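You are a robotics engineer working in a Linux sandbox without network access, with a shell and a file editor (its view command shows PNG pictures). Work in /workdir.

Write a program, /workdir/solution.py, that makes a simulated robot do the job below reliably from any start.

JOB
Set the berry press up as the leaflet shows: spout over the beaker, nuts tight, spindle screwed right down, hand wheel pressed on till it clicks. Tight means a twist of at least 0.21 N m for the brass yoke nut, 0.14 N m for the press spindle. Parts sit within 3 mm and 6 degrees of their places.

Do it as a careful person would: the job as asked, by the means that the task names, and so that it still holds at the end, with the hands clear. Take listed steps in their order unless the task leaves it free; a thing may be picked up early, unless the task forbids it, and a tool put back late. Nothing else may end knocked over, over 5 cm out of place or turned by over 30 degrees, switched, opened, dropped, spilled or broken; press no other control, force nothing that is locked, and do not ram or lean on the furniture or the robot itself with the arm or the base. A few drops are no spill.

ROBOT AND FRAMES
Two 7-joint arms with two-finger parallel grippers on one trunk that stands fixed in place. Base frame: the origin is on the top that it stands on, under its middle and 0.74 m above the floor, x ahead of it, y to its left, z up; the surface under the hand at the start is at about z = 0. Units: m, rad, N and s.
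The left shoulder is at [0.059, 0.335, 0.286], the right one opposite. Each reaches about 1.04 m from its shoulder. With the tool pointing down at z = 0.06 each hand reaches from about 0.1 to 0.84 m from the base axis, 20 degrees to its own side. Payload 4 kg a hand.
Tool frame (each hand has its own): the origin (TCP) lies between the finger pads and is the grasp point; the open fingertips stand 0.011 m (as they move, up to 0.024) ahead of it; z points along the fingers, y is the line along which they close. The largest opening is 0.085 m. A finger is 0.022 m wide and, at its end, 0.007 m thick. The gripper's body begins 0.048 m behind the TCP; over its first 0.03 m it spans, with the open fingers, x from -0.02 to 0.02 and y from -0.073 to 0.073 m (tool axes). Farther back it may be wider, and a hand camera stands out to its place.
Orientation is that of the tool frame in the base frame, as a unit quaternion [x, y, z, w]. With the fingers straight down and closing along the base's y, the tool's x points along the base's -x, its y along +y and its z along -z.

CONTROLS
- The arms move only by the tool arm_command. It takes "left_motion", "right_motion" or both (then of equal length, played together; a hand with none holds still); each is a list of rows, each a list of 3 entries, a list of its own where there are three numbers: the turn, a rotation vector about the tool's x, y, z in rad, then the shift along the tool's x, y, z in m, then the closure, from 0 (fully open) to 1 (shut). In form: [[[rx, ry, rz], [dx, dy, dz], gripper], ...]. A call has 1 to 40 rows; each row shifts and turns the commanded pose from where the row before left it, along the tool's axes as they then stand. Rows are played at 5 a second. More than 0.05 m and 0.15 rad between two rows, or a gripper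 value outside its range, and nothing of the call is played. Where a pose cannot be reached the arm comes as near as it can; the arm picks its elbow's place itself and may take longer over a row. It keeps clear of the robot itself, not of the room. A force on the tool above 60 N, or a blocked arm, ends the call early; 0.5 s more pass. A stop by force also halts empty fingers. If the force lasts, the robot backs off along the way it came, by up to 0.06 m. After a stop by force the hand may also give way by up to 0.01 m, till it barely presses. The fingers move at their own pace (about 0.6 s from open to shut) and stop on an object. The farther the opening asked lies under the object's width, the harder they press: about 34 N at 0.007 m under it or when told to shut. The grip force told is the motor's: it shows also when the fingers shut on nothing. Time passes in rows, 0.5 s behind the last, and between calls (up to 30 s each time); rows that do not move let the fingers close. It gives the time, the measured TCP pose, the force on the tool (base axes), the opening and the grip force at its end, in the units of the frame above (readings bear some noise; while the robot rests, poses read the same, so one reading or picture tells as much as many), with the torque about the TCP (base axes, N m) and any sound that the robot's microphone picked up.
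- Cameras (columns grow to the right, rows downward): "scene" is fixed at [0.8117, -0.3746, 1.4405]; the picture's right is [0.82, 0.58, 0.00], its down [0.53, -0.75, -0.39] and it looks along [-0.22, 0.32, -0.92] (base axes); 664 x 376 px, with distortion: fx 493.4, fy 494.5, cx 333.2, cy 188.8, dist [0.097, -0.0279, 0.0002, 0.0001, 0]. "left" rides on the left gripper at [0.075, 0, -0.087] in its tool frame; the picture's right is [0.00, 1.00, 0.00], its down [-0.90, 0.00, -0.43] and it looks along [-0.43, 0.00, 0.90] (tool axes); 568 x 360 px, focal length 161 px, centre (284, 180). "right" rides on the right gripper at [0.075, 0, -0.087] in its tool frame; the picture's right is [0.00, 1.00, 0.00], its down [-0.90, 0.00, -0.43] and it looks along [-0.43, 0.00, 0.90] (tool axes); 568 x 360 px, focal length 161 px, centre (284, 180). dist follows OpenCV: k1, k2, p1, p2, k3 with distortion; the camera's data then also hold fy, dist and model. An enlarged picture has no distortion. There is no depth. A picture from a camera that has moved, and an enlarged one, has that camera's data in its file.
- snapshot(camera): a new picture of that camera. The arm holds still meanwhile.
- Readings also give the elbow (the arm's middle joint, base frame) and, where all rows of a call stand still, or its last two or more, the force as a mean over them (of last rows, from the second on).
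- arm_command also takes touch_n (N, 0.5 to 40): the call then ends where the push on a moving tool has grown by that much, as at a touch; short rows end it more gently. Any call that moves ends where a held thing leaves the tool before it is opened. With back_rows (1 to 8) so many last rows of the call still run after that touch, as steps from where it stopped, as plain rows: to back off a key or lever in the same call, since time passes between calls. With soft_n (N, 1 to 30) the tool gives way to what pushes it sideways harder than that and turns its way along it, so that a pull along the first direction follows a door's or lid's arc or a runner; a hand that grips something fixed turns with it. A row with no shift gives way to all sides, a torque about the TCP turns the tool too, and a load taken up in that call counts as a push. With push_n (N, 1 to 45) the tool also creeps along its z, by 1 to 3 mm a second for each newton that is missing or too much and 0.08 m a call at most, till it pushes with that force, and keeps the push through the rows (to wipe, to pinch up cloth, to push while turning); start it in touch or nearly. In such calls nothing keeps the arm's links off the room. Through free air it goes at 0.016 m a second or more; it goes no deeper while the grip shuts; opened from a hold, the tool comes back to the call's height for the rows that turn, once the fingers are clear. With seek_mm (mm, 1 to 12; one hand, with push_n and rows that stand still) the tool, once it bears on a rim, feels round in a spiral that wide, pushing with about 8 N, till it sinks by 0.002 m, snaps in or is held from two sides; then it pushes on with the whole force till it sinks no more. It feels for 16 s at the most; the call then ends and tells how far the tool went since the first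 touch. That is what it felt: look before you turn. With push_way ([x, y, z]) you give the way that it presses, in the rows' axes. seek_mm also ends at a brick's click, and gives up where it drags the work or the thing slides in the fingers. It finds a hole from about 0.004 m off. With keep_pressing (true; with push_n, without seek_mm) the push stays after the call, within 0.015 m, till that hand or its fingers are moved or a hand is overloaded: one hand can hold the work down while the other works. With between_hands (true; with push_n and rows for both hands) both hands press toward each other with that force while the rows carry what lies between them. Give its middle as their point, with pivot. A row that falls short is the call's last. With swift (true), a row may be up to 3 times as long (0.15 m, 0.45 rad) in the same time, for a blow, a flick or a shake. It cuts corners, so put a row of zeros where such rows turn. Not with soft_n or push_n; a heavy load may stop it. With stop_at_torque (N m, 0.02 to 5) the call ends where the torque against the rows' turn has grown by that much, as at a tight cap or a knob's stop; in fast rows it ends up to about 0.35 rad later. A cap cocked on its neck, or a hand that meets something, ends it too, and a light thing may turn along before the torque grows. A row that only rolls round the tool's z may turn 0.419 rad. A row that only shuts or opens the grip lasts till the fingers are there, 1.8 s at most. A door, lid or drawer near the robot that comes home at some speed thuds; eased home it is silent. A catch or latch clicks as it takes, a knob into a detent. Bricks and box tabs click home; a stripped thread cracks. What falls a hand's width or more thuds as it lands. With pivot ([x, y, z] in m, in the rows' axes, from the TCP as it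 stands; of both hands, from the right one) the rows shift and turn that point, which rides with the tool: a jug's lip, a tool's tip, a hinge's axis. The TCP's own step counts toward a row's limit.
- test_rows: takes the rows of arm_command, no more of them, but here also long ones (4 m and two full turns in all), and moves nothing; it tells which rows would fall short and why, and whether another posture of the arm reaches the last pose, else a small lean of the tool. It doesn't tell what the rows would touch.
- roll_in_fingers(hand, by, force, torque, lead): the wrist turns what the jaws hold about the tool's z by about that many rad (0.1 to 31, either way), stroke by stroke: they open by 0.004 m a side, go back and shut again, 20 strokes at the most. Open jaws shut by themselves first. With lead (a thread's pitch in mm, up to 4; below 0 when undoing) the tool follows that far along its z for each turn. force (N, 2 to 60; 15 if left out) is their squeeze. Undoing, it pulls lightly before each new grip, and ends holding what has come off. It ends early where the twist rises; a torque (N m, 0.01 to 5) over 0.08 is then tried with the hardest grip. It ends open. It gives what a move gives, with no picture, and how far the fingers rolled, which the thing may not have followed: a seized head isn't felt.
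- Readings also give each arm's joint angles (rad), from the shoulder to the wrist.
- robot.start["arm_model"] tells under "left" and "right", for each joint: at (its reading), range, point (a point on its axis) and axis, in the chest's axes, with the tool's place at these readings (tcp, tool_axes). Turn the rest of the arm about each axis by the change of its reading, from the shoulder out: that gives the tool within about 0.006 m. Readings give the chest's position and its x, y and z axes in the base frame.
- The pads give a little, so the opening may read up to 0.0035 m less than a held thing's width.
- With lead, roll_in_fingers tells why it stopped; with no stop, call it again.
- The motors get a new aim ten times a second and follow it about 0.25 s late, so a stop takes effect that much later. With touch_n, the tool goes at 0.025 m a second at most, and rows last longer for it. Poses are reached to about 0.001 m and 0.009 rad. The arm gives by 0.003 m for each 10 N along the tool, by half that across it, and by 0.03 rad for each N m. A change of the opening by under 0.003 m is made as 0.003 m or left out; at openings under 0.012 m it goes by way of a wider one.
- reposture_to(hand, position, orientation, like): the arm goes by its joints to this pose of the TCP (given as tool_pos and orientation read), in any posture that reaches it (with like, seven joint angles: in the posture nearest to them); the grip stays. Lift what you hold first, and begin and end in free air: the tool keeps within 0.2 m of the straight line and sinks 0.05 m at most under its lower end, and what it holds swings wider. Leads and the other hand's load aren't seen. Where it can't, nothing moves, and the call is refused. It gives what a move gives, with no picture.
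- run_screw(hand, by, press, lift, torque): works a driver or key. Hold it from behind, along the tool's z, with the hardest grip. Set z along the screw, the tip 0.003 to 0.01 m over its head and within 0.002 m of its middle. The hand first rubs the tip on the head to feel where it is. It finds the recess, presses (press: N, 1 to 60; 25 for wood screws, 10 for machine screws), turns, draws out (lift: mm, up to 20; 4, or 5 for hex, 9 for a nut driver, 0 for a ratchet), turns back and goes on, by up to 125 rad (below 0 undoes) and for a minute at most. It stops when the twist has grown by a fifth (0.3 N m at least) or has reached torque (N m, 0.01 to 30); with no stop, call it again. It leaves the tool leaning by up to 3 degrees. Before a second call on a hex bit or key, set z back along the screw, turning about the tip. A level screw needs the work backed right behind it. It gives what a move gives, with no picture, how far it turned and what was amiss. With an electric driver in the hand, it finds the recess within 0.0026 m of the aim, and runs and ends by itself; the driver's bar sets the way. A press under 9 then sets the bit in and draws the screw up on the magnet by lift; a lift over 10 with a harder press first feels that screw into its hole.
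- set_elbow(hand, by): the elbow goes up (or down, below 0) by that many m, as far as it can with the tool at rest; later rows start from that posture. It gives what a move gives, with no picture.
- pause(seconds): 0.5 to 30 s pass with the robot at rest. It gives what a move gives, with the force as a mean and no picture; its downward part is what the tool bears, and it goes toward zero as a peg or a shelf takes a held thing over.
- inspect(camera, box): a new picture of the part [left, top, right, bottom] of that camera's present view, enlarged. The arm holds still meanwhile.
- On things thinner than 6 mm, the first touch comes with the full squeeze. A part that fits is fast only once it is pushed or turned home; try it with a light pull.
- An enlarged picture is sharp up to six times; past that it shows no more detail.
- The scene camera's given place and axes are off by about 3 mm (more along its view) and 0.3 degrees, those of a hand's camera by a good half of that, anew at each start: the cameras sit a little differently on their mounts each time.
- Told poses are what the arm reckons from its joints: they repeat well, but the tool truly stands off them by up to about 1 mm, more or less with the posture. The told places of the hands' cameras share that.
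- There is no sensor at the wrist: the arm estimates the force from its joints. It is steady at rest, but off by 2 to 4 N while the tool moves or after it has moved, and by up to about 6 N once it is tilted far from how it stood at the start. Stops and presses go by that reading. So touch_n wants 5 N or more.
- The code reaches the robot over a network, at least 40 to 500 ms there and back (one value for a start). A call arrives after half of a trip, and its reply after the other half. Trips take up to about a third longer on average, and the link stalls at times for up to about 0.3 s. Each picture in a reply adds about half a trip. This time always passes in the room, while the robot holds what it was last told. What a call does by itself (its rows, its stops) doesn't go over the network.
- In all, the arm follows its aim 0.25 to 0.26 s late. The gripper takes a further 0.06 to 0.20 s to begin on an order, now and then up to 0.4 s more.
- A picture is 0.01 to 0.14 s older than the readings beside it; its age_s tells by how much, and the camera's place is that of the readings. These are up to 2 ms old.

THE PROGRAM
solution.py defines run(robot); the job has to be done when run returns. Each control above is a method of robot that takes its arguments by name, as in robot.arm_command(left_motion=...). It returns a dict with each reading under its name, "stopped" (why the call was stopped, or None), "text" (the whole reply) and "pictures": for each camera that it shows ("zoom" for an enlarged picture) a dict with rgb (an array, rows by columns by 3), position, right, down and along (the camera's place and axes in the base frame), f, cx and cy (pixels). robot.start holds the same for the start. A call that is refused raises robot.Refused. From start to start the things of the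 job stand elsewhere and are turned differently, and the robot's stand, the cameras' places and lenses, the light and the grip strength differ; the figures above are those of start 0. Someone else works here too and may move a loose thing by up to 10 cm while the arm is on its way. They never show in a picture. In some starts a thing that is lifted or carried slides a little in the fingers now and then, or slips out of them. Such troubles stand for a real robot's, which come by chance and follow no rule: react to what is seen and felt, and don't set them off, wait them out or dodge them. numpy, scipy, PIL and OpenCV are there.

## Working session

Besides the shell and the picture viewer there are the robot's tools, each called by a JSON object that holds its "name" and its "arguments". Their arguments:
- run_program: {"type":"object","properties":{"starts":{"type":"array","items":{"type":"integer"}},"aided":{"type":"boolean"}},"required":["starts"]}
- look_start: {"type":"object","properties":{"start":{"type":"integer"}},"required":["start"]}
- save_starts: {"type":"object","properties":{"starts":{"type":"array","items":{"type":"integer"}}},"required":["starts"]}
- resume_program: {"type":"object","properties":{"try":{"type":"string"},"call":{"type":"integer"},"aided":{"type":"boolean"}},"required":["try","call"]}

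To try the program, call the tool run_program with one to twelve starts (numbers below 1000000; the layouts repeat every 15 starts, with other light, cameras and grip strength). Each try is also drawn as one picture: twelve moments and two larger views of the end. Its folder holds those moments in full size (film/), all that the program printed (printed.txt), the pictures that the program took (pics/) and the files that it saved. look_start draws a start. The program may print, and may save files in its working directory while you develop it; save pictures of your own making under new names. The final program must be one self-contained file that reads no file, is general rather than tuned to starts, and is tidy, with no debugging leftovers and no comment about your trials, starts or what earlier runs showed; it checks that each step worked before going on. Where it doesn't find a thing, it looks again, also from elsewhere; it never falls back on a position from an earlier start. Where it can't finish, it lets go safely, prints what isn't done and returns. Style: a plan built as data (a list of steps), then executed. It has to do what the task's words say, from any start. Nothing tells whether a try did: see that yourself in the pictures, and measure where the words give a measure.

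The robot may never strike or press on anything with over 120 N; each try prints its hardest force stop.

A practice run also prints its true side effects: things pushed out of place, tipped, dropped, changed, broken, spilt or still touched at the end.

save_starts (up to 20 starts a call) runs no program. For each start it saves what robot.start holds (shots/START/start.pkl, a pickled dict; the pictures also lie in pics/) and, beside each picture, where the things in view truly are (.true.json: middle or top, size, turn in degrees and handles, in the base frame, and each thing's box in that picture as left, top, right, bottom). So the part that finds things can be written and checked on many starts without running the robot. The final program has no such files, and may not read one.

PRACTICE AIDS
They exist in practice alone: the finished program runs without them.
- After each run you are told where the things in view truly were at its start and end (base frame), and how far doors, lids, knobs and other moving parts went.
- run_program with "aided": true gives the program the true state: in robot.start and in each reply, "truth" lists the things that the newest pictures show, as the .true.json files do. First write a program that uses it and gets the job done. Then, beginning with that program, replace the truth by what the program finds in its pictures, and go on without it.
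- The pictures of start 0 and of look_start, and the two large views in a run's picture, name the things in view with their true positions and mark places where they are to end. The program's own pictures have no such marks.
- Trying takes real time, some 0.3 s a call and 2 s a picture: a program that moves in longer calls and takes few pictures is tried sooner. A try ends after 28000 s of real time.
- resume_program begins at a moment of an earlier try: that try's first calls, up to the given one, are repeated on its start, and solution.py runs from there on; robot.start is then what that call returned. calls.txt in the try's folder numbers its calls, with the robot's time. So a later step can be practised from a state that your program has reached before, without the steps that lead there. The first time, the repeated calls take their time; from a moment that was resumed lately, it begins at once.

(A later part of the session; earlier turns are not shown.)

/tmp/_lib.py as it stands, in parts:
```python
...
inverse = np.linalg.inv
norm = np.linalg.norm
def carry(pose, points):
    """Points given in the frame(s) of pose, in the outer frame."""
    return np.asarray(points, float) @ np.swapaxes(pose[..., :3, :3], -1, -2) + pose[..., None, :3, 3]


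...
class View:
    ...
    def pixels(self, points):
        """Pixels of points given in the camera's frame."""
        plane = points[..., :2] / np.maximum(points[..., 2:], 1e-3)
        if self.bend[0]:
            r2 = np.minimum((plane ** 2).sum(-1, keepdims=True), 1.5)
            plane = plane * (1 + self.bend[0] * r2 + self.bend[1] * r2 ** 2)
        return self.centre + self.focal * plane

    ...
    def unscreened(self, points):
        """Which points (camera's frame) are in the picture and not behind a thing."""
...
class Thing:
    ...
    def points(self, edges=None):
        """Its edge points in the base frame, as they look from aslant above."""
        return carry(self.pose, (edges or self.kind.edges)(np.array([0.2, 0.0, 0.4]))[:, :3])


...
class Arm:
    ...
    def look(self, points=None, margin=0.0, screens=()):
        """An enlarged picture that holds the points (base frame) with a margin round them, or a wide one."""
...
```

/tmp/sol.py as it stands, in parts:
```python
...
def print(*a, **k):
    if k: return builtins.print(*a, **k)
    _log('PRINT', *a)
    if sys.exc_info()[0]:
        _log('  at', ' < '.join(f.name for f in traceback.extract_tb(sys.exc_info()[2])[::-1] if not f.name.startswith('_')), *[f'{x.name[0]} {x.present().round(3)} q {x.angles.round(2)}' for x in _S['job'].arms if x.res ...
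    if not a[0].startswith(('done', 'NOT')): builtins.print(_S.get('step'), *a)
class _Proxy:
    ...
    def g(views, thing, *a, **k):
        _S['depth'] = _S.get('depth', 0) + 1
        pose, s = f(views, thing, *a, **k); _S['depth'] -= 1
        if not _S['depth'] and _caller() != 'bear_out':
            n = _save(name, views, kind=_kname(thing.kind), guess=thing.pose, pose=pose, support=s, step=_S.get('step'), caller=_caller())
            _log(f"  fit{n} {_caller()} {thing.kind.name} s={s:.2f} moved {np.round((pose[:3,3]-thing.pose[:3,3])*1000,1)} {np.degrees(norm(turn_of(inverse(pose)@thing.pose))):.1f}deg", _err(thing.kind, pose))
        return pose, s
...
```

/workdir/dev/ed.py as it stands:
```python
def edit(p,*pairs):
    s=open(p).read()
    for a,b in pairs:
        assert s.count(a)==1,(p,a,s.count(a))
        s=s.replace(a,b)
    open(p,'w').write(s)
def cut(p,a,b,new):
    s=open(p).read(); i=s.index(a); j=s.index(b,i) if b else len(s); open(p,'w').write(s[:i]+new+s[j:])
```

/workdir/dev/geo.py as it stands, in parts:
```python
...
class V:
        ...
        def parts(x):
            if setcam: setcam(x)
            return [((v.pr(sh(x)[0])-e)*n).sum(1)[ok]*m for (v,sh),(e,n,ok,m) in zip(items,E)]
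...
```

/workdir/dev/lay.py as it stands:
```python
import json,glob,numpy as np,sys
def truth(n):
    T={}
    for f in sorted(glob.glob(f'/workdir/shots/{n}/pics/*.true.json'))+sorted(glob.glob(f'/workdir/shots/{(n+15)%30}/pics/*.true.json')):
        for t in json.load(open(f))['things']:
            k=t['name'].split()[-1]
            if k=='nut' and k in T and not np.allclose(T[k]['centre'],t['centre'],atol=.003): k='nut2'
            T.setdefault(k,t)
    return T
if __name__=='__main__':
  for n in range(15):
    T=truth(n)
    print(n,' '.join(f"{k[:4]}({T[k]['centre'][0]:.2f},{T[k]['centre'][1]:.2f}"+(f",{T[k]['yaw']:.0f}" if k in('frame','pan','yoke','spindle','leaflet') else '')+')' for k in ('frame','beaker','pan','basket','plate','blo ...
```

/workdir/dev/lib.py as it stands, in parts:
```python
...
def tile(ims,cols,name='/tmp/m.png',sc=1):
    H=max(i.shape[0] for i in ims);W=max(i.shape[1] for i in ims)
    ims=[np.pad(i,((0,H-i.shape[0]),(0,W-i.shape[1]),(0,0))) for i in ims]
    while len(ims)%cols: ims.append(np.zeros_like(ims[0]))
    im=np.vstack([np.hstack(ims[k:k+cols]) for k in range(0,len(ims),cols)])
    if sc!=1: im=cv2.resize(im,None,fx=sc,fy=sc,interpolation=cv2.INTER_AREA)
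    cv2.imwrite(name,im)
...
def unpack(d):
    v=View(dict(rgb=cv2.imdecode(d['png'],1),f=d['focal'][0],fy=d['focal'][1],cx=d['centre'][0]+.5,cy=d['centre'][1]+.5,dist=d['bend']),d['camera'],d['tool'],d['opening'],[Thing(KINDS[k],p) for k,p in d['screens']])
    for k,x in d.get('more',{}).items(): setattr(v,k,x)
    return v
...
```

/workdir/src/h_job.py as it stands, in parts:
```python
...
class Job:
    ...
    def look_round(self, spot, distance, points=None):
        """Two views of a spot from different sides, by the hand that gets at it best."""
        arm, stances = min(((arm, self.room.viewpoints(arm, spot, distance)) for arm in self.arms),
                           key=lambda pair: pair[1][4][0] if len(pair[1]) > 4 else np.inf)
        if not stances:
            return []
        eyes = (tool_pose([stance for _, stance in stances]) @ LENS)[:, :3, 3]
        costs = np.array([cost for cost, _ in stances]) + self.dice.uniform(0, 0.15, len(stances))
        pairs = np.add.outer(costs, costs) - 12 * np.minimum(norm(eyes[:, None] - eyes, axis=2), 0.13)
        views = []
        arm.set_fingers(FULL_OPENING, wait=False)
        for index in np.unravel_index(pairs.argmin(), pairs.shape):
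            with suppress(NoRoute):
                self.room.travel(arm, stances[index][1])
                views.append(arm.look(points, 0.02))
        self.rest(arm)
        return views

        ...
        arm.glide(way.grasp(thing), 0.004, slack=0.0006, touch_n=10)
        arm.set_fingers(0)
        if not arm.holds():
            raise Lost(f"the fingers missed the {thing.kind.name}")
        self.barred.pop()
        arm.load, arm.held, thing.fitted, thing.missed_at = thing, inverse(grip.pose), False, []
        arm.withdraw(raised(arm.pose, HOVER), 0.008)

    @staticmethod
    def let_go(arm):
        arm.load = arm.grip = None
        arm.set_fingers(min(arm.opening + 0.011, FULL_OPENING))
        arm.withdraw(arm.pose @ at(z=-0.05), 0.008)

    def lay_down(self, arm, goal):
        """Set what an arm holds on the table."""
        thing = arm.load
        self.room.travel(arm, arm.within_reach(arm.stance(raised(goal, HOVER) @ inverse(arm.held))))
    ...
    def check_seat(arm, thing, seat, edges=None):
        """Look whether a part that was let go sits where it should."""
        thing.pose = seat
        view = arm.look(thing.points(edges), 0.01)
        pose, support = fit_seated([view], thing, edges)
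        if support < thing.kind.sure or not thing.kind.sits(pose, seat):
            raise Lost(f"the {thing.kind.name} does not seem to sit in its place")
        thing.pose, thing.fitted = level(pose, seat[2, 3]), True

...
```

```bash
cd /workdir && cat > /tmp/e.py <<'E'
exec(open('dev/ed.py').read())
edit('src/h_job.py',
('''    @staticmethod
    def check_seat(arm, thing, seat, edges=None):''','''    def check_seat(self, arm, thing, seat, edges=None):'''),
('''view = arm.look(thing.points(edges), 0.01)
''','''view = arm.look(thing.points(edges), 0.01, [self.parts["frame"]])
'''),
('''views.append(arm.look(points, 0.02))''','''views.append(arm.look(points, 0.02, [self.parts["frame"]]))'''))
E
python3 /tmp/e.py; cat src/f_room.py; cat dev/x_drop.py; grep -h "DROP\|FINAL" runs/039_start*/log.txt | cut -c1-220
```

```text
# ---------------------------------------------------------------------------------------------
# The room: where a hand may go, and by which route
# ---------------------------------------------------------------------------------------------

HOVER = 0.09
ROOMY, NARROW = 0.025, 0.008
WRIST = np.array([[0, 0, -0.15, 0.0]])


class Room:
    def __init__(self, arms):
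        self.arms = arms
        self.things = []

    def obstacles(self, arm, *left_out):
        return ([thing for thing in self.things if thing is not arm.load and thing not in left_out]
                + [other.body() for other in self.arms if other is not arm])

    @staticmethod
    def clearance(balls, obstacles):
        """For each set of balls, the least gap to the obstacles; the table may be come closer to."""
        points, radii = balls[..., :3], balls[..., 3]
        gaps = np.minimum(10 * (points[..., 2] - radii - 0.0012), 0.05)
        for thing in obstacles:
            middle = carry(thing.pose, [[0, 0, thing.kind.height / 2]])[0]
            near = ((points - middle) ** 2).sum(-1) < (np.hypot(thing.kind.radius, thing.kind.height / 2) + 0.1) ** 2
            if near.any():
                gaps[near] = np.minimum(gaps[near], thing.distance(points[near]) - radii[near])
        return gaps.min(-1)

    def costs(self, arm, poses, opening, obstacles, backs=(0.0,), lifts=(), least=0.002):
        """How awkward each pose of the tool is, with its way out backwards and upwards; inf where it won't do."""
        stances = arm.stance(poses)
        ease = arm.ease(stances)
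        costs = np.full(ease.shape, np.inf)
        fit = (ease > 0) & (poses[..., 2, 2] < -0.4)
        poses = poses[fit]
        if len(poses):
            shifted = np.array([poses @ at(z=-back) for back in backs] + [raised(poses, lift) for lift in lifts])
            gap = self.clearance(placed(shifted, hand_balls(opening)), obstacles).min(0)
            gap = np.minimum(gap, self.clearance(link_balls(arm.shoulder, arm.elbow(poses), arm.wrist(poses)),
                                                 obstacles) - 0.01)
            costs[fit] = np.where(gap > least, 0.06 * arm.twist(stances[fit]) ** 2 + 0.8 * np.exp(-gap / 0.008)
                                  + 0.3 * np.exp(-ease[fit] / 0.025), np.inf)
        return costs

    @staticmethod
    def postures(arm, angles, obstacles, stroke=0.0):
        """A few joint angles for one pose of the tool; those that keep the elbow up and well clear come first."""
        chain = arm.chain
        postures = list(chain.swings(angles))
        ends = [[chain.rolled(posture, side * stroke / 2) for posture in postures] for side in (1, -1) if stroke]
        elbows = np.array([[chain.place(posture)[1][3] for posture in stage] for stage in [postures, *ends]])
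        gaps = np.min([thing.distance(elbows) for thing in obstacles], axis=(0, 1)) - ELBOW
        costs = norm(elbows - arm.elbow(chain.place(angles)[0]), axis=2).max(0) + 0.25 * np.exp(-gaps / 0.04)
        costs += [np.exp(-chain.slack(posture) / 0.05) for posture in postures]
        costs[0] -= 0.02 if stroke else 0.06
        chosen = []
        for index in costs.argsort():
            if (gaps[index] > 0 or not index) and all(norm(postures[index] - other) > 0.3 for other in chosen):
                chosen.append(postures[index])
        return chosen[:4] or [angles]

    def trace(self, arm, postures, stances, balls, obstacles, want):
        """The joint angles at both ends of a path, if it keeps a gap of want, or about what it has at an end."""
        path = np.vstack([stances[0], between(stances, 0.015, 0.12)])
        poses = tool_pose(path)
        ease = arm.ease(path)
        if ease.min() < min(0.0, ease[0] - 0.003, ease[-1] - 0.003):
            return None

        def keeps(gaps, ends):
            needs = [min(gaps[end], 0.8 * gaps[end], 0.8 * want) - 0.002
                     + 0.15 * norm(path[:, :2] - path[end, :2], axis=1)
                     + 0.006 * norm(path[:, 3:] - path[end, 3:], axis=1) for end in ends]
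            return (gaps >= np.minimum(want, np.min(needs, axis=0))).all() and gaps[-1] > -0.002

        if keeps(self.clearance(placed(poses, balls), obstacles), (0, -1)):
            for angles in postures:
                tracked = arm.chain.track(angles, poses)
                if tracked and keeps(self.clearance(link_balls(arm.shoulder, *tracked[1:]), obstacles), (0,)):
                    return angles, tracked[0][-1]
        return None

    def routes(self, arm, angles, start, end, balls, obstacles):
        """Clear routes between two stances, with the joint angles at both ends; short and roomy ones first."""
        ways = [[start, end]]
        for height in (0.16, 0.22, 0.28, 0.34, 0.4, 0.46):
            up, down = (arm.within_reach(np.r_[s[:2], max(s[2], height), s[3:]]) for s in (start, end))
            ways += [[start, up, down, end], [start, up, end], [start, down, end]]
            for x, y in ((0.26, 0), (0.4, 0), (0.4, 0.18), (0.4, -0.18), (0.55, 0.1), (0.38, 0.36)):
                first, last = (np.r_[x, y * arm.side, height, s[3:]] for s in (start, end))
                ways += [[start, up, (first + last) / 2, down, end], [start, first, last, down, end],
                         [start, up, first, last, end], [start, (first + last) / 2, end]]
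        ways.sort(key=lambda way: norm(np.diff(way, axis=0) * [1, 1, 1, 0.1, 0.1, 0.05], axis=1).sum())
        free = self.clearance(placed(tool_pose(start), balls), obstacles) > 0.012
        postures = self.postures(arm, angles, obstacles) if free else [angles]
        for want in (ROOMY, NARROW):
            traces = ((way[1:], self.trace(arm, postures, way, balls, obstacles, want)) for way in ways)
            yield from ((route, *ends) for route, ends in traces if ends)

    @staticmethod
    def outline(opening, load=None, held=None):
        balls = hand_balls(opening)
        return np.vstack([balls, placed(held, load.kind.balls)]) if load else balls

    def travel(self, arm, stance):
        """Move an arm, with what it holds, to a stance."""
        opening = arm.opening if arm.load else max(arm.opening, (1 - arm.closure) * FULL_OPENING)
        balls, obstacles = self.outline(opening, arm.load, arm.held), self.obstacles(arm)
        if self.clearance(placed(arm.pose, balls), obstacles) < 0:
            arm.withdraw(raised(arm.pose, 0.04), 0.008)
        routes = self.routes(arm, arm.angles, arm.present(), stance, balls, obstacles)
        for route, angles, _ in itertools.islice(routes, 12):
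            arm.reposture(angles)
            if arm.can_follow(route):
                return arm.follow(route, 0.03 if arm.load else 0.045)
        raise NoRoute(f"the {arm.name} arm has no free route")

    def choose_rest(self, arm, frame):
        """A stance in which the arm is out of the way."""
        bearings = arm.side * np.radians(np.arange(-30, 26, 5))
        stances = np.array([[*(arm.shoulder[:2] + 0.33 * np.array([np.cos(b), np.sin(b)])), 0.38, 0, 0, b]
                            for b in bearings])
        poses = tool_pose(stances)
        gaps = self.clearance(placed(poses, hand_balls(FULL_OPENING)), self.things)
        arm.rest = stances[(10 * gaps + norm(stances[:, :2] - frame[:2, 3], axis=1)).argmax()]

    def viewpoints(self, arm, spot, distance):
        """Stances from which the camera sees a spot from about that far, the handiest first."""
        turns = lattice(rz=np.radians(np.arange(0, 360, 20)))[:, None] + lattice(ry=np.radians([0, 15, -15, 30, 45]))
        poses = at(*spot) @ rigid(turns * [0, 0, 0, 0, 0, 1]) @ rigid(turns * [0, 0, 0, 0, 1, 0])
        poses = poses.reshape(-1, 4, 4) @ DOWN @ at(x=-0.05, z=0.087 - distance)
        costs = self.costs(arm, poses, FULL_OPENING, self.obstacles(arm), least=ROOMY) + 1 + poses[:, 2, 2]
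        return [(costs[i], arm.stance(poses[i])) for i in costs.argsort() if costs[i] < np.inf]


@dataclass(eq=False)
class Way:
    """One way to move a part: the arm, the grip, the part's turn about its axis, and where it is to stand."""
    cost: float
    arm: Arm
    grip: Grip
    turn: np.ndarray
    goal: np.ndarray

    def grasp(self, thing):
        return thing.pose @ self.turn @ self.grip.pose


class Planner:
    """Chooses arms and grips to take one thing from where it is to somewhere else."""

    def __init__(self, room, thing):
        self.room, self.thing, self.kind = room, thing, thing.kind
        self.turns = rigid(lattice(rz=self.kind.turns))
        self.obstacles = {arm: room.obstacles(arm, thing) for arm in room.arms}

    def costs(self, arm, pose, grips, fitting=False):
        """Costs by grip and by turn, to take the thing from a pose or to put it there."""
        poses = pose @ self.turns @ np.array([grip.pose for grip in grips])[:, None]
        openings = np.array([grip.width + 0.01 if fitting else grip.gap for grip in grips])
        costs = np.empty(poses.shape[:2])
        for opening in set(openings):
            costs[openings == opening] = self.room.costs(arm, poses[openings == opening], opening, self.obstacles[arm],
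                                                         (0, 0.015, 0.03, 0.05), (0.02, 0.04))
        return costs + np.array([grip.cost for grip in grips])[:, None] / 2

    def ways(self, start, goal, fitting):
        grips = [grip for grip in self.kind.grips if grip.seats or not fitting]
        ways = []
        for arm in self.room.arms:
            takes, puts = self.costs(arm, start, grips), self.costs(arm, goal, grips, fitting)
            for grip, take, put in zip(grips, takes, puts):
                ways += [Way(take[i] + put[j], arm, grip, self.turns[i], goal @ self.turns[j])
                         for i in take.argsort()[:3] for j in put.argsort()[:3] if take[i] + put[j] < np.inf]
        return sorted(ways, key=lambda way: way.cost)

    def works(self, way, above):
        """Whether routes exist for the whole of a way."""
        arm, grip, room = way.arm, way.grip, self.room
        grasp = arm.stance(way.grasp(self.thing))
        goal = arm.stance(way.goal @ grip.pose)
        hover = arm.within_reach(arm.stance(tool_pose(grasp) @ at(z=-HOVER), grasp[5]))
        lift, over = (arm.within_reach(s + [0, 0, up, 0, 0, 0]) for s, up in ((grasp, HOVER), (goal, above)))
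        loaded = room.outline(grip.width, self.thing, inverse(grip.pose))
        angles, obstacles = arm.angles, self.obstacles[arm]
        for start, end, balls, then in ((arm.present(), hover, hand_balls(FULL_OPENING), [grasp, lift]),
                                        (lift, over, loaded, [goal])):
            routes = itertools.islice(room.routes(arm, angles, start, end, balls, obstacles), 1)
            ends = next((room.trace(arm, [after], [end, *then], WRIST, obstacles, NARROW) for *_, after in routes), None)
            if not ends:
                return False
            angles = ends[1]
        return True

    def first_that_works(self, ways, above, barred):
        ways = [way for way in ways if not any(norm(way.grasp(self.thing) - pose) < 0.02 for pose in barred)]
        return next((way for way in ways[:6] + ways[6:60:9] if self.works(way, above)), None)

    def direct(self, seat, above, barred):
        return self.first_that_works(self.ways(self.thing.pose, seat, True), above, barred)

    def aside(self, seat, spots, barred):
        """A way to a free spot of the table from which the thing can be taken to its seat."""
        ground = LYING if self.kind is SPINDLE else np.eye(4)
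        middle = at(x=-0.048) if self.kind is SPINDLE else np.eye(4)
        yaws = [0.0] if self.kind.round and self.kind is not SPINDLE else np.radians(np.arange(0, 360, 45))
        grips = [grip for grip in self.kind.grips if grip.seats]
        puts = {arm: self.costs(arm, seat, grips, True).min(1) for arm in self.room.arms}
        for some in np.array_split(spots, max(len(spots) // 3, 1)):
            ways = []
            for spot, yaw in itertools.product(some, yaws):
                goal = at(*spot, yaw=yaw) @ middle @ ground
                onward = min((self.costs(arm, goal, grips).min(1) + put).min() for arm, put in puts.items())
                if onward < np.inf:
                    ways += [replace(way, cost=way.cost + onward) for way in self.ways(self.thing.pose, goal, False)[:2]]
            way = self.first_that_works(sorted(ways, key=lambda way: way.cost), HOVER, barred)
            if way:
                return way
        return None



# ---- practice only: let parts fall in mid-carry, to try the recovery
import os
_rng = np.random.default_rng(int.from_bytes(os.urandom(4), 'little'))
_play = Arm.play
def _play2(s, rows, **k):
    names = [f.name for f in traceback.extract_stack()]
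    if s.load and 'peek' in names and _S['step'] not in _S.setdefault('tried', set()) and len(rows) > 4:
        _S['tried'].add(_S['step'])
        if _rng.uniform() < 0.55:
            n = int(_rng.integers(2, min(len(rows) - 1, 14))); gap = 1 - min(s.opening + 0.008, FULL_OPENING) / FULL_OPENING
            rows = rows[:n] + [[r[0], r[1], gap] for r in rows[n:n + 3]]; kind = s.load.kind; s.closure = gap
            try: _play(s, rows, **k)
            finally:
                T = s.robot.snapshot(camera='scene').get('truth') or []
                _log('DROP', kind.name, 'from', s.pose[:3, 3].round(3), [(t['centre'], t['tilt']) for t in T if t['name'].split()[-1] == kind.name.split()[-1]])
    return _play(s, rows, **k)
Arm.play = _play2
_FULL[:] = [s for i, s in enumerate(_FULL) if i in (0, 1, 2, 3, 4, 5, 6, 8)]
ATTEMPTS = 5
[ 46   87.6] DROP beaker from [ 0.4  -0.18  0.22] [([0.311, -0.232, 0.028], 180)]
[185  309.7] FINAL bea 259.9/-15 t180 pan 305.1/-78/-166d bas 214.2/-88 pla 234.3/-139 blo 115.5/-151 yok 393.7/-200 nut 80.8/-216 nut 100.7/-216 spi 240.3/-220 t84 whe 417.2/-262
[ 46   87.8] DROP beaker from [ 0.498 -0.012  0.22 ] [([0.651, -0.095, 0.03], 90)]
[185  315.5] FINAL bea 227.0/-18 t90 pan 341.2/-78/141d bas 230.9/-89 pla 332.0/-139 blo 293.8/-151 yok 351.4/-200 nut 120.1/-216 nut 88.3/-216 spi 259.4/-216 t78 whe 442.6/-262
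[ 43   87.4] DROP beaker from [0.509 0.104 0.242] [([0.544, 0.104, 0.029], 4)]
[124  216.3] DROP juice pan from [ 0.604 -0.107  0.304] [([0.656, -0.017, 0.026], 14)]
[243  407.9] DROP basket from [0.39  0.189 0.309] [([0.347, 0.233, 0.038], 0)]
[323  538.0] DROP press plate from [0.184 0.043 0.255] [([0.198, -0.012, 0.03], 32)]
[440  717.7] FINAL bea 0.5/-0 pan 0.5/1/0d bas 1.8/1 pla 270.5/-123 t32 blo 292.7/-151 yok 175.8/-200 nut 118.6/-216 nut 122.8/-216 spi 208.2/-220 t84 whe 369.8/-262
[181  293.7] DROP pressure block from [0.395 0.039 0.225] [([0.369, 0.059, 0.015], 0)]
[264  411.4] DROP yoke from [ 0.566 -0.12   0.222] [([0.581, -0.149, 0.015], 90)]
[436  660.5] FINAL bea 1.4/-1 pan 0.5/1/0d bas 1.0/1 pla 0.0/0 blo 0.0/0 yok 129.3/-196 t90 nut 124.3/-216 nut 148.7/-216 spi 247.7/-220 t84 whe 365.0/-262
[ 65  124.4] DROP juice pan from [0.413 0.154 0.165] [([0.369, 0.232, 0.016], 0)]
[171  313.8] DROP press plate from [ 0.366 -0.1    0.242] [([0.337, -0.155, 0.014], 0)]
[316  554.5] DROP yoke from [0.602 0.256 0.212] [([0.602, 0.257, 0.011], 0)]
[386  671.1] DROP nut from [ 0.364 -0.127  0.238] [([0.329, -0.096, 0.015], 90), ([0.443, 0.122, 0.009], 0)]
[598 1047.6] FINAL bea 0.1/-1 pan 1.1/1/0d bas 0.7/1 pla 0.9/0 blo 0.7/0 yok 0.8/0 nut 125.9/-210 t90 nut 0.6/8 spi 200.1/-216 t91 whe 343.1/-262
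[161  331.0] DROP pressure block from [0.461 0.049 0.286] [([0.429, 0.153, 0.019], 90)]
[334  674.1] FINAL bea 0.2/-0 pan 0.5/1/0d bas 0.8/1 pla 0.2/0 blo 172.9/-147 t90 yok 269.5/-200 nut 72.3/-216 nut 126.0/-216 spi 224.2/-221 t84 whe 332.0/-262
[ 46   91.4] DROP beaker from [ 0.545 -0.105  0.273] [([0.526, -0.133, 0.028], 0)]
[176  312.5] DROP juice pan from [0.4  0.   0.28] [([0.337, 0.018, 0.033], 0)]
[314  566.8] DROP basket from [ 0.646 -0.035  0.341] [([0.803, -0.16, 0.038], 0)]
[502  881.5] DROP yoke from [0.337 0.073 0.22 ] [([0.309, 0.105, 0.011], 0)]
[612 1059.3] DROP nut from [ 0.375 -0.127  0.209] [([0.427, -0.036, 0.232], 0), ([0.36, -0.093, 0.009], 0)]
[679 1167.6] FINAL bea 1.3/-1 pan 0.8/1/0d bas 0.7/1 pla 0.7/0 blo 0.8/0 yok 0.8/0 nut 0.9/8 nut 0.8/8 spi 311.1/-220 t84 whe 385.8/-262
[ 46   87.7] DROP beaker from [ 0.414 -0.107  0.191] [([0.352, -0.11, 0.028], 0)]
[212  349.7] DROP pressure block from [ 0.604 -0.099  0.249] [([0.666, -0.095, 0.019], 90)]
[378  613.8] FINAL bea 1.3/-1 pan 0.6/1/0d bas 0.9/1 pla 1.1/0 blo 186.7/-147 t90 yok 316.0/-200 nut 173.7/-216 nut 225.0/-216 spi 300.4/-214 t81 whe 462.5/-262
[123  209.1] DROP press plate from [ 0.315 -0.253  0.282] [([0.384, -0.304, 0.017], 167)]
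[258  414.9] FINAL bea 0.2/-0 pan 0.6/1/0d bas 0.8/1 pla 217.8/-136 t149 blo 282.5/-151 yok 343.2/-200 nut 152.1/-216 nut 97.3/-216 spi 164.5/-216 t78 whe 377.2/-262
[252  487.6] FINAL bea 1.0/-1 pan 237.0/-78/20d bas 297.1/-88 pla 461.8/-139 blo 482.4/-151 yok 251.7/-200 nut 116.0/-216 nut 81.6/-216 spi 196.7/-220 t84 whe 483.5/-262
[ 95  169.1] DROP basket from [ 0.329 -0.22   0.262] [([0.373, -0.299, 0.042], 90)]
[235  396.1] FINAL bea 1.2/-1 pan 0.6/1/0d bas 182.2/-84 t90 pla 441.7/-139 blo 262.5/-151 yok 378.3/-200 nut 162.2/-216 nut 144.2/-216 spi 262.0/-220 t84 whe 406.7/-262
[ 46   90.0] DROP beaker from [ 0.399 -0.001  0.34 ] [([0.366, 0.048, 0.025], 90)]
[181  304.9] FINAL bea 178.7/-18 t90 pan 331.7/-78/74d bas 256.6/-88 pla 346.6/-139 blo 391.3/-151 yok 326.1/-200 nut 118.3/-216 nut 100.9/-216 spi 276.0/-216 t91 whe 394.6/-262
```

```bash
cd /workdir && cat > /tmp/a.py <<'E'
exec(open('dev/lib.py').read())
cases=[(30,'beaker'),(31,'beaker'),(43,'beaker'),(35,'block'),(37,'block'),(34,'nut'),(42,'basket'),(33,'yoke'),(39,'plate')]
ims=[]
for s,name in cases:
    fs=[pickle.load(open(p,'rb')) for p in sorted(glob.glob(f'runs/039_start{s}/fit*.pkl'))]
    sv=[f for f in fs if f['tag']=='survey']
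    f=sv[-1]; t=[t for t in f['truth'] if t['name'].split()[-1]==name and t['tilt']>20]
    if not t: print('none',s); continue
    c=np.array(t[0]['centre']); print(s,name,t[0]['centre'],t[0]['tilt'],t[0]['yaw'],len(sv))
    V=[unpack(d) for g in sv[-1:] for d in g['views']]
    V=[v for v in V if v.tool is not None and v.unscreened(carry(inverse(v.camera),[c]))[0]]
    V.sort(key=lambda v:norm(v.camera[:3,3]-c))
    for v in V[:2]:
        u=v.pixels(carry(inverse(v.camera),[c]))[0]; h=int(.075*v.focal[0]/norm(v.camera[:3,3]-c))
        ims.append(cv2.resize(cv2.getRectSubPix(v.rgb,(2*h,2*h),tuple(map(float,u)))[...,::-1],(280,280),interpolation=cv2.INTER_CUBIC))
tile(ims,6)
E
python3 /tmp/a.py
```

```text
30 beaker [0.311, -0.232, 0.028] 180 57.0 5
31 beaker [0.65, -0.07, 0.025] 90 -100.0 5
43 beaker [0.367, 0.051, 0.025] 90 76.0 5
35 block [0.429, 0.152, 0.019] 90 -111.0 5
37 block [0.666, -0.095, 0.019] 90 -87.0 6
34 nut [0.329, -0.096, 0.015] 90 165.0 10
42 basket [0.373, -0.299, 0.042] 90 25.0 5
33 yoke [0.581, -0.149, 0.015] 90 -163.0 6
39 plate [0.372, -0.295, 0.017] 149 22.0 5
```

View /tmp/m.png

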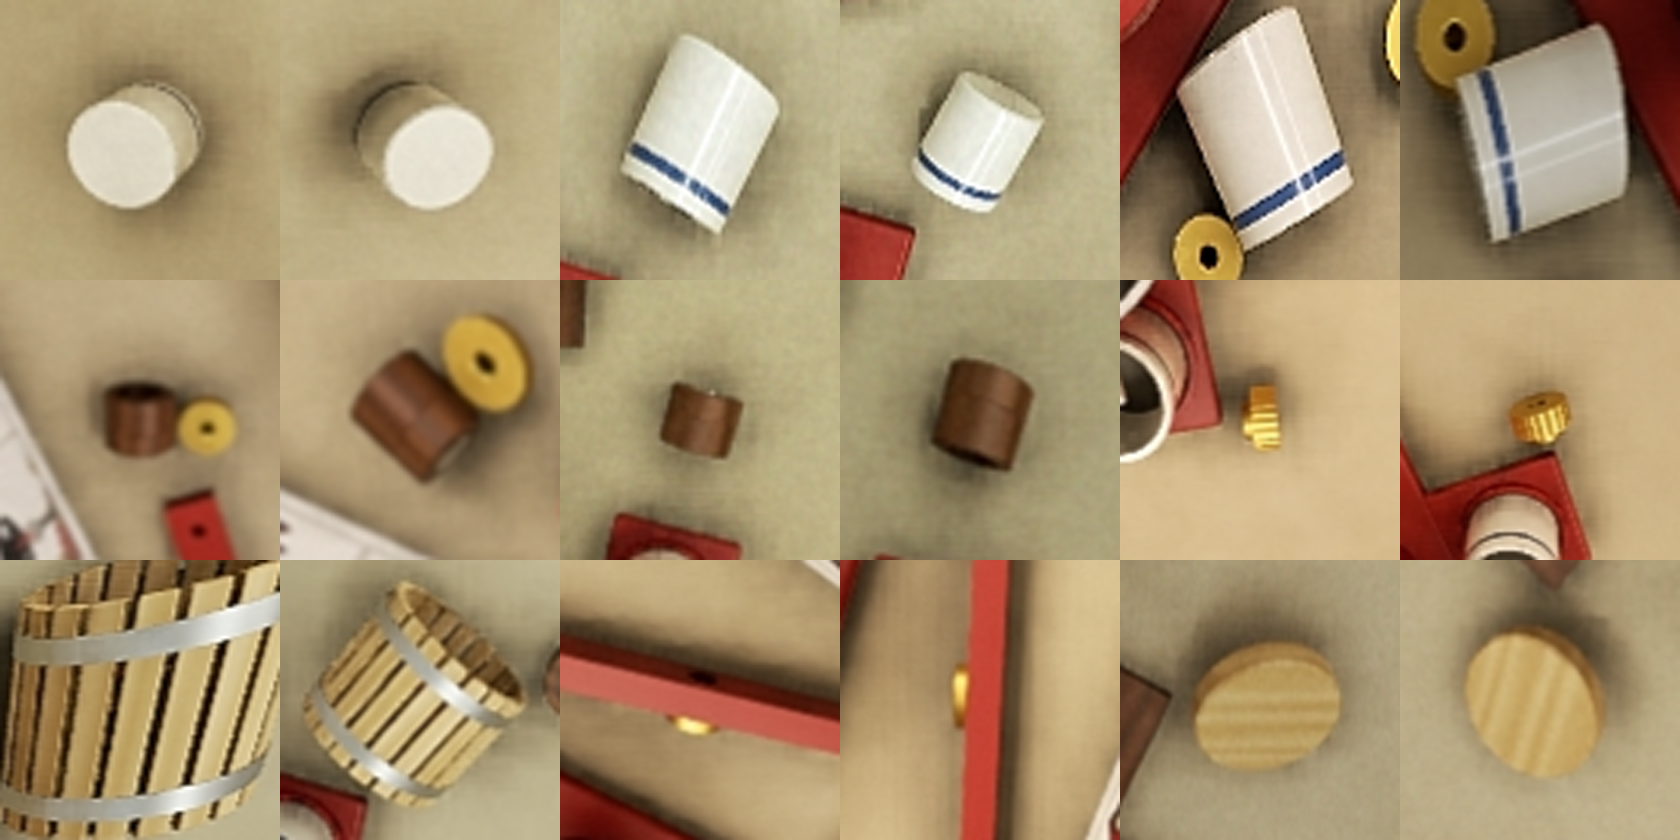

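```bash
cd /workdir && for c in 31:beaker 43:beaker 35:block 37:block 34:"second nut" 42:basket 30:beaker 39:plate 33:yoke; do s=${c%%:*}; n=${c#*:}; echo "== $s $n"; awk '/DROP/{buf=""} {buf=buf"\n"$0} END{print buf}' runs/039_start$s/log.txt | grep -v "tuck\|said\|  at \|NOT" | grep "${n#second }\|PRINT" | cut -c1-170 | head -12; done
```

```text
== 31 beaker
[ 46   87.8] DROP beaker from [ 0.498 -0.012  0.22 ] [([0.651, -0.095, 0.03], 90)]
[ 46   87.8] PRINT   the beaker slipped out of the fingers
[ 86  141.2]      beaker [0.111 0.383] err [-539.   453.     2.5] tilt 0.0/90
[ 86  141.2] PRINT   no hand can bring the beaker to its place
[117  195.8]      beaker [0.125 0.366] err [-525.   436.     2.5] tilt 0.0/90
[117  195.8] PRINT   no hand can bring the beaker to its place
[151  255.1]      beaker [0.288 0.368] err [-362.   438.     2.5] tilt 0.0/90
[151  255.1] PRINT   no hand can bring the beaker to its place
[185  315.5]      beaker [0.264 0.394] err [-386.   464.     2.5] tilt 0.0/90
[185  315.5] PRINT   no hand can bring the beaker to its place
[185  315.5] PRINT stopped: 5 attempts failed
== 43 beaker
[ 46   90.0] DROP beaker from [ 0.399 -0.001  0.34 ] [([0.366, 0.048, 0.025], 90)]
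[ 46   90.0] PRINT   the beaker slipped out of the fingers
[ 84  136.5]      beaker [0.101 0.383] err [-266.   332.     2.5] tilt 0.0/90
[ 84  136.5] PRINT   no hand can bring the beaker to its place
[115  191.6]      beaker [0.123 0.364] err [-244.   313.     2.5] tilt 0.0/90
[115  191.6] PRINT   no hand can bring the beaker to its place
[150  252.2]      beaker [0.115 0.368] err [-252.   317.     2.5] tilt 0.0/90
[150  252.2] PRINT   no hand can look at the beaker
[181  304.9]      beaker [0.228 0.367] err [-139.   316.     2.5] tilt 0.0/90
[181  304.9] PRINT   no hand can bring the beaker to its place
[181  304.9] PRINT stopped: 5 attempts failed
== 35 block
[161  331.0] DROP pressure block from [0.461 0.049 0.286] [([0.429, 0.153, 0.019], 90)]
[161  331.0] PRINT   the pressure block slipped out of the fingers
[199  392.5]      block [-0.058 -0.476] err [-487.  -628.    -3.8] tilt 0.0/90
[199  392.5] take pressure block right cost 0.74 grasp [-0.0617 -0.4797  0.0405 -0.      0.3491 -2.3562] goal [ 0.4931 -0.0044  0.1915 -0.      0.3491  1.2599]
[202  412.5]   fit32 locate pressure block s=0.19 moved [13.7  4.3 -0.1] 0.0deg err [-473.3 -623.7   -3.9] tilt 0.0/90
[202  412.5] PRINT   the pressure block is not where it was seen
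[244  488.8]      block [ 0.591 -0.405] err [ 162.  -557.    -3.8] tilt 0.0/90
[244  488.8] take pressure block right cost 0.32 grasp [ 0.591  -0.405   0.0381 -0.     -0.     -0.2618] goal [ 0.4915 -0.0093  0.1891 -0.     -0.      0.7363]
[247  505.2]   fit35 locate pressure block s=0.12 moved [-8.4  3.6  0. ] 0.0deg err [ 153.6 -553.4   -3.8] tilt 0.0/90
[247  505.2] PRINT   the pressure block is not where it was seen
[285  563.1]      block [ 0.635 -0.405] err [ 206.  -557.    -3.8] tilt 0.0/90
[285  563.1] take pressure block right cost 0.32 grasp [ 0.635  -0.405   0.0381 -0.     -0.     -0.    ] goal [ 0.4915 -0.0093  0.1891 -0.     -0.      0.7363]
== 37 block
[212  349.7] DROP pressure block from [ 0.604 -0.099  0.249] [([0.666, -0.095, 0.019], 90)]
[212  349.7] PRINT   the pressure block slipped out of the fingers
[253  403.1]      block [ 0.159 -0.403] err [-507.  -308.    -3.8] tilt 0.0/90
[253  403.1] take pressure block left cost 0.84 grasp [ 0.1627 -0.3993  0.0405 -0.     -0.3491 -2.3562] goal [ 0.4764 -0.1092  0.1915 -0.     -0.3491 -0.7013]
[257  423.1]   fit37 locate pressure block s=0.05 moved [12.3  2.6  0. ] 0.0deg err [-494.7 -305.4   -3.8] tilt 0.0/90
[257  423.1] PRINT   the pressure block is not where it was seen
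[296  473.5]      block [0.481 0.203] err [-185.   298.    -3.8] tilt 0.0/90
[296  473.5] PRINT   no hand can bring the pressure block to its place
[331  529.3]      block [ 0.207 -0.396] err [-459.  -301.    -3.8] tilt 0.0/90
[331  529.3] take pressure block left cost 0.61 grasp [ 0.2077 -0.3935  0.0397 -0.     -0.1745 -1.8326] goal [ 0.4784 -0.1109  0.1907 -0.     -0.1745 -0.7013]
[335  548.9]   fit42 locate pressure block s=0.09 moved [-11.1  -7.9   0. ] 0.0deg err [-470.1 -308.9   -3.8] tilt 0.0/90
[335  548.9] PRINT   the pressure block is not where it was seen
== 34 second nut
[386  671.1] DROP nut from [ 0.364 -0.127  0.238] [([0.329, -0.096, 0.015], 90), ([0.443, 0.122, 0.009], 0)]
[386  671.1] PRINT   the nut slipped out of the fingers
[416  716.1]      first nut [0.444 0.12 ] err [ 1.  -2.  -0.5] tilt 0.0/0
[416  716.1]      second nut [0.444 0.119] err [ 1.  -3.  -0.5] tilt 0.0/0
[416  716.1] take nut right cost 0.43 grasp [ 0.444   0.12    0.0279 -0.     -0.      1.0472] goal [ 0.446  -0.1409  0.2514 -0.     -0.      0.3345]
[419  731.3]   fit61 locate nut s=0.80 moved [-1.1  1.4  0.4] 0.0deg err [-0.1 -0.6 -0.1] tilt 0.0/0
[421  733.8]   fit62 locate nut s=0.91 moved [ 0.3  0.2 -0. ] 0.0deg err [ 0.2 -0.4 -0.2] tilt 0.0/0
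[431  751.0]   fit64 load nut ok=True 0.92 open 0.0296 off [-0.6 -0.1  0. ] [ 0.  -0.2  0. ] err [-0.  -0.5  0.6] tilt 0.5/1
[434  754.0]   fit65 load nut ok=True 0.94 open 0.0296 off [-0.6 -0.1  0.1] [ 0.1 -0.4  0. ] err [-0.2  0.4 -0.5] tilt 0.3/1
[442  766.6]   fit66 check_seat nut s=0.83 moved [0.6 0.6 0.3] 0.0deg err [-0.1 -0.2  0.3] tilt 0.0/0
[442  766.6] PRINT done: start the first nut
[442  766.6] STEP 7 start the second nut (real 1182)
== 42 basket
[ 95  169.1] DROP basket from [ 0.329 -0.22   0.262] [([0.373, -0.299, 0.042], 90)]
[ 95  169.1] PRINT   the basket slipped out of the fingers
[124  202.2]      basket [ 0.556 -0.19 ] err [183.  109.   -4.5] tilt 0.0/90
[124  202.2] take basket right cost 0.12 grasp [ 0.5459 -0.1521  0.0796 -0.     -0.      0.2618] goal [ 0.3895 -0.0807  0.1686 -0.     -0.     -0.397 ]
[128  219.8]   fit20 locate basket s=0.13 moved [16.1  9.9 -0. ] 0.0deg err [199.1 118.9  -4.5] tilt 0.0/90
[128  219.8] PRINT   the basket is not where it was seen
[155  252.2]      basket [ 0.553 -0.191] err [180.  108.   -4.5] tilt 0.0/90
[163  276.8]   fit23 examine basket s=0.10 moved [-2.8  3.9  0.2] 0.0deg err [177.2 111.9  -4.3] tilt 0.0/90
[163  276.8]   fit24 locate basket s=0.12 moved [-3.4 -2.6  0.2] 0.0deg err [173.8 109.2  -4.1] tilt 0.0/90
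[163  276.8] PRINT   the basket is not where it was seen
[189  309.8]      basket [ 0.556 -0.19 ] err [183.  109.   -4.5] tilt 0.0/90
[197  332.6]   fit27 examine basket s=0.06 moved [ 5.2  2.2 -0. ] 0.0deg err [188.2 111.2  -4.5] tilt 0.0/90
== 30 beaker
[ 46   87.6] DROP beaker from [ 0.4  -0.18  0.22] [([0.311, -0.232, 0.028], 180)]
[ 46   87.6] PRINT   the beaker slipped out of the fingers
[ 85  136.6]      beaker [0.112 0.379] err [-199.   611.    -0.5] tilt 0.0/180
[ 85  136.6] PRINT   no hand can bring the beaker to its place
[119  197.9]      beaker [0.123 0.367] err [-188.   599.    -0.5] tilt 0.0/180
[119  197.9] PRINT   no hand can bring the beaker to its place
[151  251.8]      beaker [0.125 0.363] err [-186.   595.    -0.5] tilt 0.0/180
[151  251.8] PRINT   no hand can look at the beaker
[185  309.7]      beaker [0.301 0.372] err [-10.  604.   -0.5] tilt 0.0/180
[185  309.7] PRINT   no hand can bring the beaker to its place
[185  309.7] PRINT stopped: 5 attempts failed
== 39 plate
[123  209.1] DROP press plate from [ 0.315 -0.253  0.282] [([0.384, -0.304, 0.017], 167)]
[123  209.1] PRINT   the press plate slipped out of the fingers
[153  247.8]      plate [ 0.368 -0.289] err [-4.  6. -3.] tilt 0.0/149
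[153  247.8] take press plate right cost 0.25 grasp [ 0.368  -0.289   0.0384 -0.     -0.      0.2618] goal [ 0.3768 -0.0771  0.1774 -0.     -0.      0.7511]
[156  262.3]   fit26 locate press plate s=0.22 moved [-3.1 -2.7 -0.1] 0.0deg err [-7.1  3.3 -3.1] tilt 0.0/149
[156  262.3] PRINT   the press plate is not where it was seen
[184  297.3]      plate [ 0.365 -0.293] err [-7.  2. -3.] tilt 0.0/149
[193  319.0]   fit29 examine press plate s=0.23 moved [ 3.7 -1.3 -0. ] 0.0deg err [-3.3  0.7 -3. ] tilt 0.0/149
[193  319.0]   fit30 locate press plate s=0.23 moved [ 1.1  0.1 -0.6] 0.0deg err [-2.2  0.8 -3.6] tilt 0.0/149
[193  319.0] PRINT   the press plate is not where it was seen
[219  347.8]      plate [ 0.37  -0.295] err [-2.  0. -3.] tilt 0.0/149
[227  368.5]   fit33 examine press plate s=0.16 moved [-3.6  5.2  0.1] 0.0deg err [-5.6  5.2 -2.9] tilt 0.0/149
== 33 yoke
[264  411.4] DROP yoke from [ 0.566 -0.12   0.222] [([0.581, -0.149, 0.015], 90)]
[264  411.4] PRINT   the yoke slipped out of the fingers
[302  454.0]      yoke [ 0.572 -0.154] err [-9. -5. -4.] yaw 0.9 tilt 0.0/90
[302  454.0] take yoke right cost 0.17 grasp [ 0.572  -0.154   0.0269 -0.     -0.      0.3118] goal [ 0.5904 -0.0194  0.2269 -0.     -0.     -0.0059]
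[305  469.2]   fit45 locate yoke s=0.30 moved [15.  -2.5 -0.1] 1.2deg err [ 6.  -7.5 -4.1] yaw -0.3 tilt 0.0/90
[305  469.2] PRINT   the yoke is not where it was seen
[342  509.0]      yoke [ 0.572 -0.154] err [-9. -5. -4.] yaw 0.9 tilt 0.0/90
[351  536.8]   fit48 examine yoke s=0.30 moved [ 3.7 -0.6  1.1] 1.2deg err [-5.3 -5.6 -2.9] yaw -0.3 tilt 0.0/90
[351  536.8]   fit49 locate yoke s=0.28 moved [0.  0.  0.2] 0.0deg err [-5.3 -5.5 -2.7] yaw -0.3 tilt 0.0/90
[351  536.8] PRINT   the yoke is not where it was seen
[386  576.5]      yoke [ 0.575 -0.154] err [-6. -5. -4.] yaw 0.9 tilt 0.0/90
[394  598.9]   fit52 examine yoke s=0.13 moved [-3.7 -1.6  0. ] 1.8deg err [-9.7 -6.6 -4. ] yaw 2.6 tilt 0.0/90
```

```bash
cd /workdir && ls runs | cut -d_ -f1 | uniq -c | tr '\n' ' '; echo; for f in runs/0[123]*/log.txt; do case $f in *039_*|*036_*|*037_*) continue;; esac; grep -q DROP $f && continue; grep -A1 "slipped" $f | grep -v "^--" | paste - - | sed "s|^|$(basename $(dirname $f)) |" | sed 's/PRINT//; s/slipped out of the fingers//; s/ q \[.*//; s/\[ *[0-9]* *[0-9.]*\]//g; s/call < play < //; s/< carry_out.*< run//; s/ < do < carry_out//; s/  */ /g' | cut -c1-170; done
```

```text
      1 002       1 003       1 004       1 005       1 007       7 008       1 009       1 010       1 011       1 012       1 013       1 014       1 015       1 016       1 017       1 018       1 019       1 020       2 021      12 022      12 023       1 024      12 025      12 028      12 029       1 030      12 031       1 032       1 033       1 034      12 035       1 036       1 037      12 038      12 039 
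025_start60 the basket 	 at follow < withdraw < take l [ 0.37 -0.214 0.112 -0. -0.007 -1.047]
025_start60 the spindle 	 at follow < travel < peek < lower < <genexpr> r [ 0.496 -0.261 0.288 -0.001 -0.334 0.667]
025_start65 the nut 	 at follow < travel < peek < lower < <genexpr> r [ 0.342 0.004 0.216 -0.002 0.047 2.099]
025_start66 the yoke 	 at follow < travel < peek < lower < <genexpr> r [ 0.234 0.116 0.169 -0.002 -0.177 1.645]
028_start76 the spindle 	 at follow < withdraw < take < choose_way l [ 0.714 0.109 0.122 0.002 -0.211 -0.819]
029_start74 the juice pan 	 at follow < withdraw < take l [ 0.584 0.271 0.072 0.001 -0.007 1.578]
029_start92 the nut 	 at follow < withdraw < take l [ 0.635 0.106 0.102 -0.001 -0.004 -0.263]
029_start97 the press plate 	 at follow < withdraw < take r [ 0.749 -0.201 0.127 0.003 -0.053 0.257]
031_start45 the spindle 	 at follow < withdraw < take < choose_way l [ 0.728 0.14 0.064 0.004 -0.112 -0.424]
031_start86 the nut 	 at follow < withdraw < take l [ 0.729 0.086 0.059 0.005 0.003 -1.043]
035_start100 the nut 	 at follow < withdraw < take l [ 0.485 -0.164 0.085 -0.001 0.002 -1.31 ]
035_start106 the pressure block 	 at follow < withdraw < take r [ 0.74 -0.153 0.128 0.001 -0.055 0.259]
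035_start106 the spindle 	 at follow < travel < lay_down < choose_way l [ 0.712 0.109 0.208 0.006 -0.209 -0.824]
035_start110 the nut 	 at follow < withdraw < take r [0.412 0.122 0.062 0.003 0.001 1.044]
035_start110 the nut 	 at follow < travel < peek < lower < <genexpr> r [ 0.434 0.086 0.193 -0.001 0.003 0.758]
035_start110 the nut 	 at follow < travel < peek < lower < <genexpr> r [ 0.344 -0.004 0.27 -0.001 0.055 0.326]
035_start111 the press plate 	 at follow < withdraw < take r [ 0.615 -0.159 0.069 -0.006 -0.001 0.263]
035_start111 the spindle 	 at follow < withdraw < take r [ 0.532 -0.253 0.063 -0.006 -0.685 1.592]
035_start111 the spindle 	 at follow < withdraw < take r [ 0.533 -0.255 0.12 0.003 -0.684 1.604]
035_start111 the spindle 	 at follow < withdraw < take r [ 0.528 -0.287 0.069 -0. -0.679 1.533]
038_start116 the juice pan 	 at follow < travel < lay_down < choose_way r [ 0.822 0.045 0.333 -0.082 -0.696 0.838]
038_start116 the nut 	 at follow < travel < peek < lower < <genexpr> l [ 0.647 -0.038 0.272 -0.013 -0.155 -0.519]
038_start121 the basket 	 at follow < withdraw < take r [ 0.509 -0.195 0.114 -0.001 -0.004 0.263]
038_start121 the nut 	 at follow < withdraw < take l [ 0.373 -0.123 0.062 0.001 -0.002 -1.052]
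038_start123 the pressure block 	 at follow < travel < peek < lower < <genexpr> r [ 0.314 0.097 0.157 0.003 -0.004 0.977]
038_start123 the pressure block 	 at follow < withdraw < take r [ 0.252 0.117 0.099 -0.006 -0.006 1.044]
```

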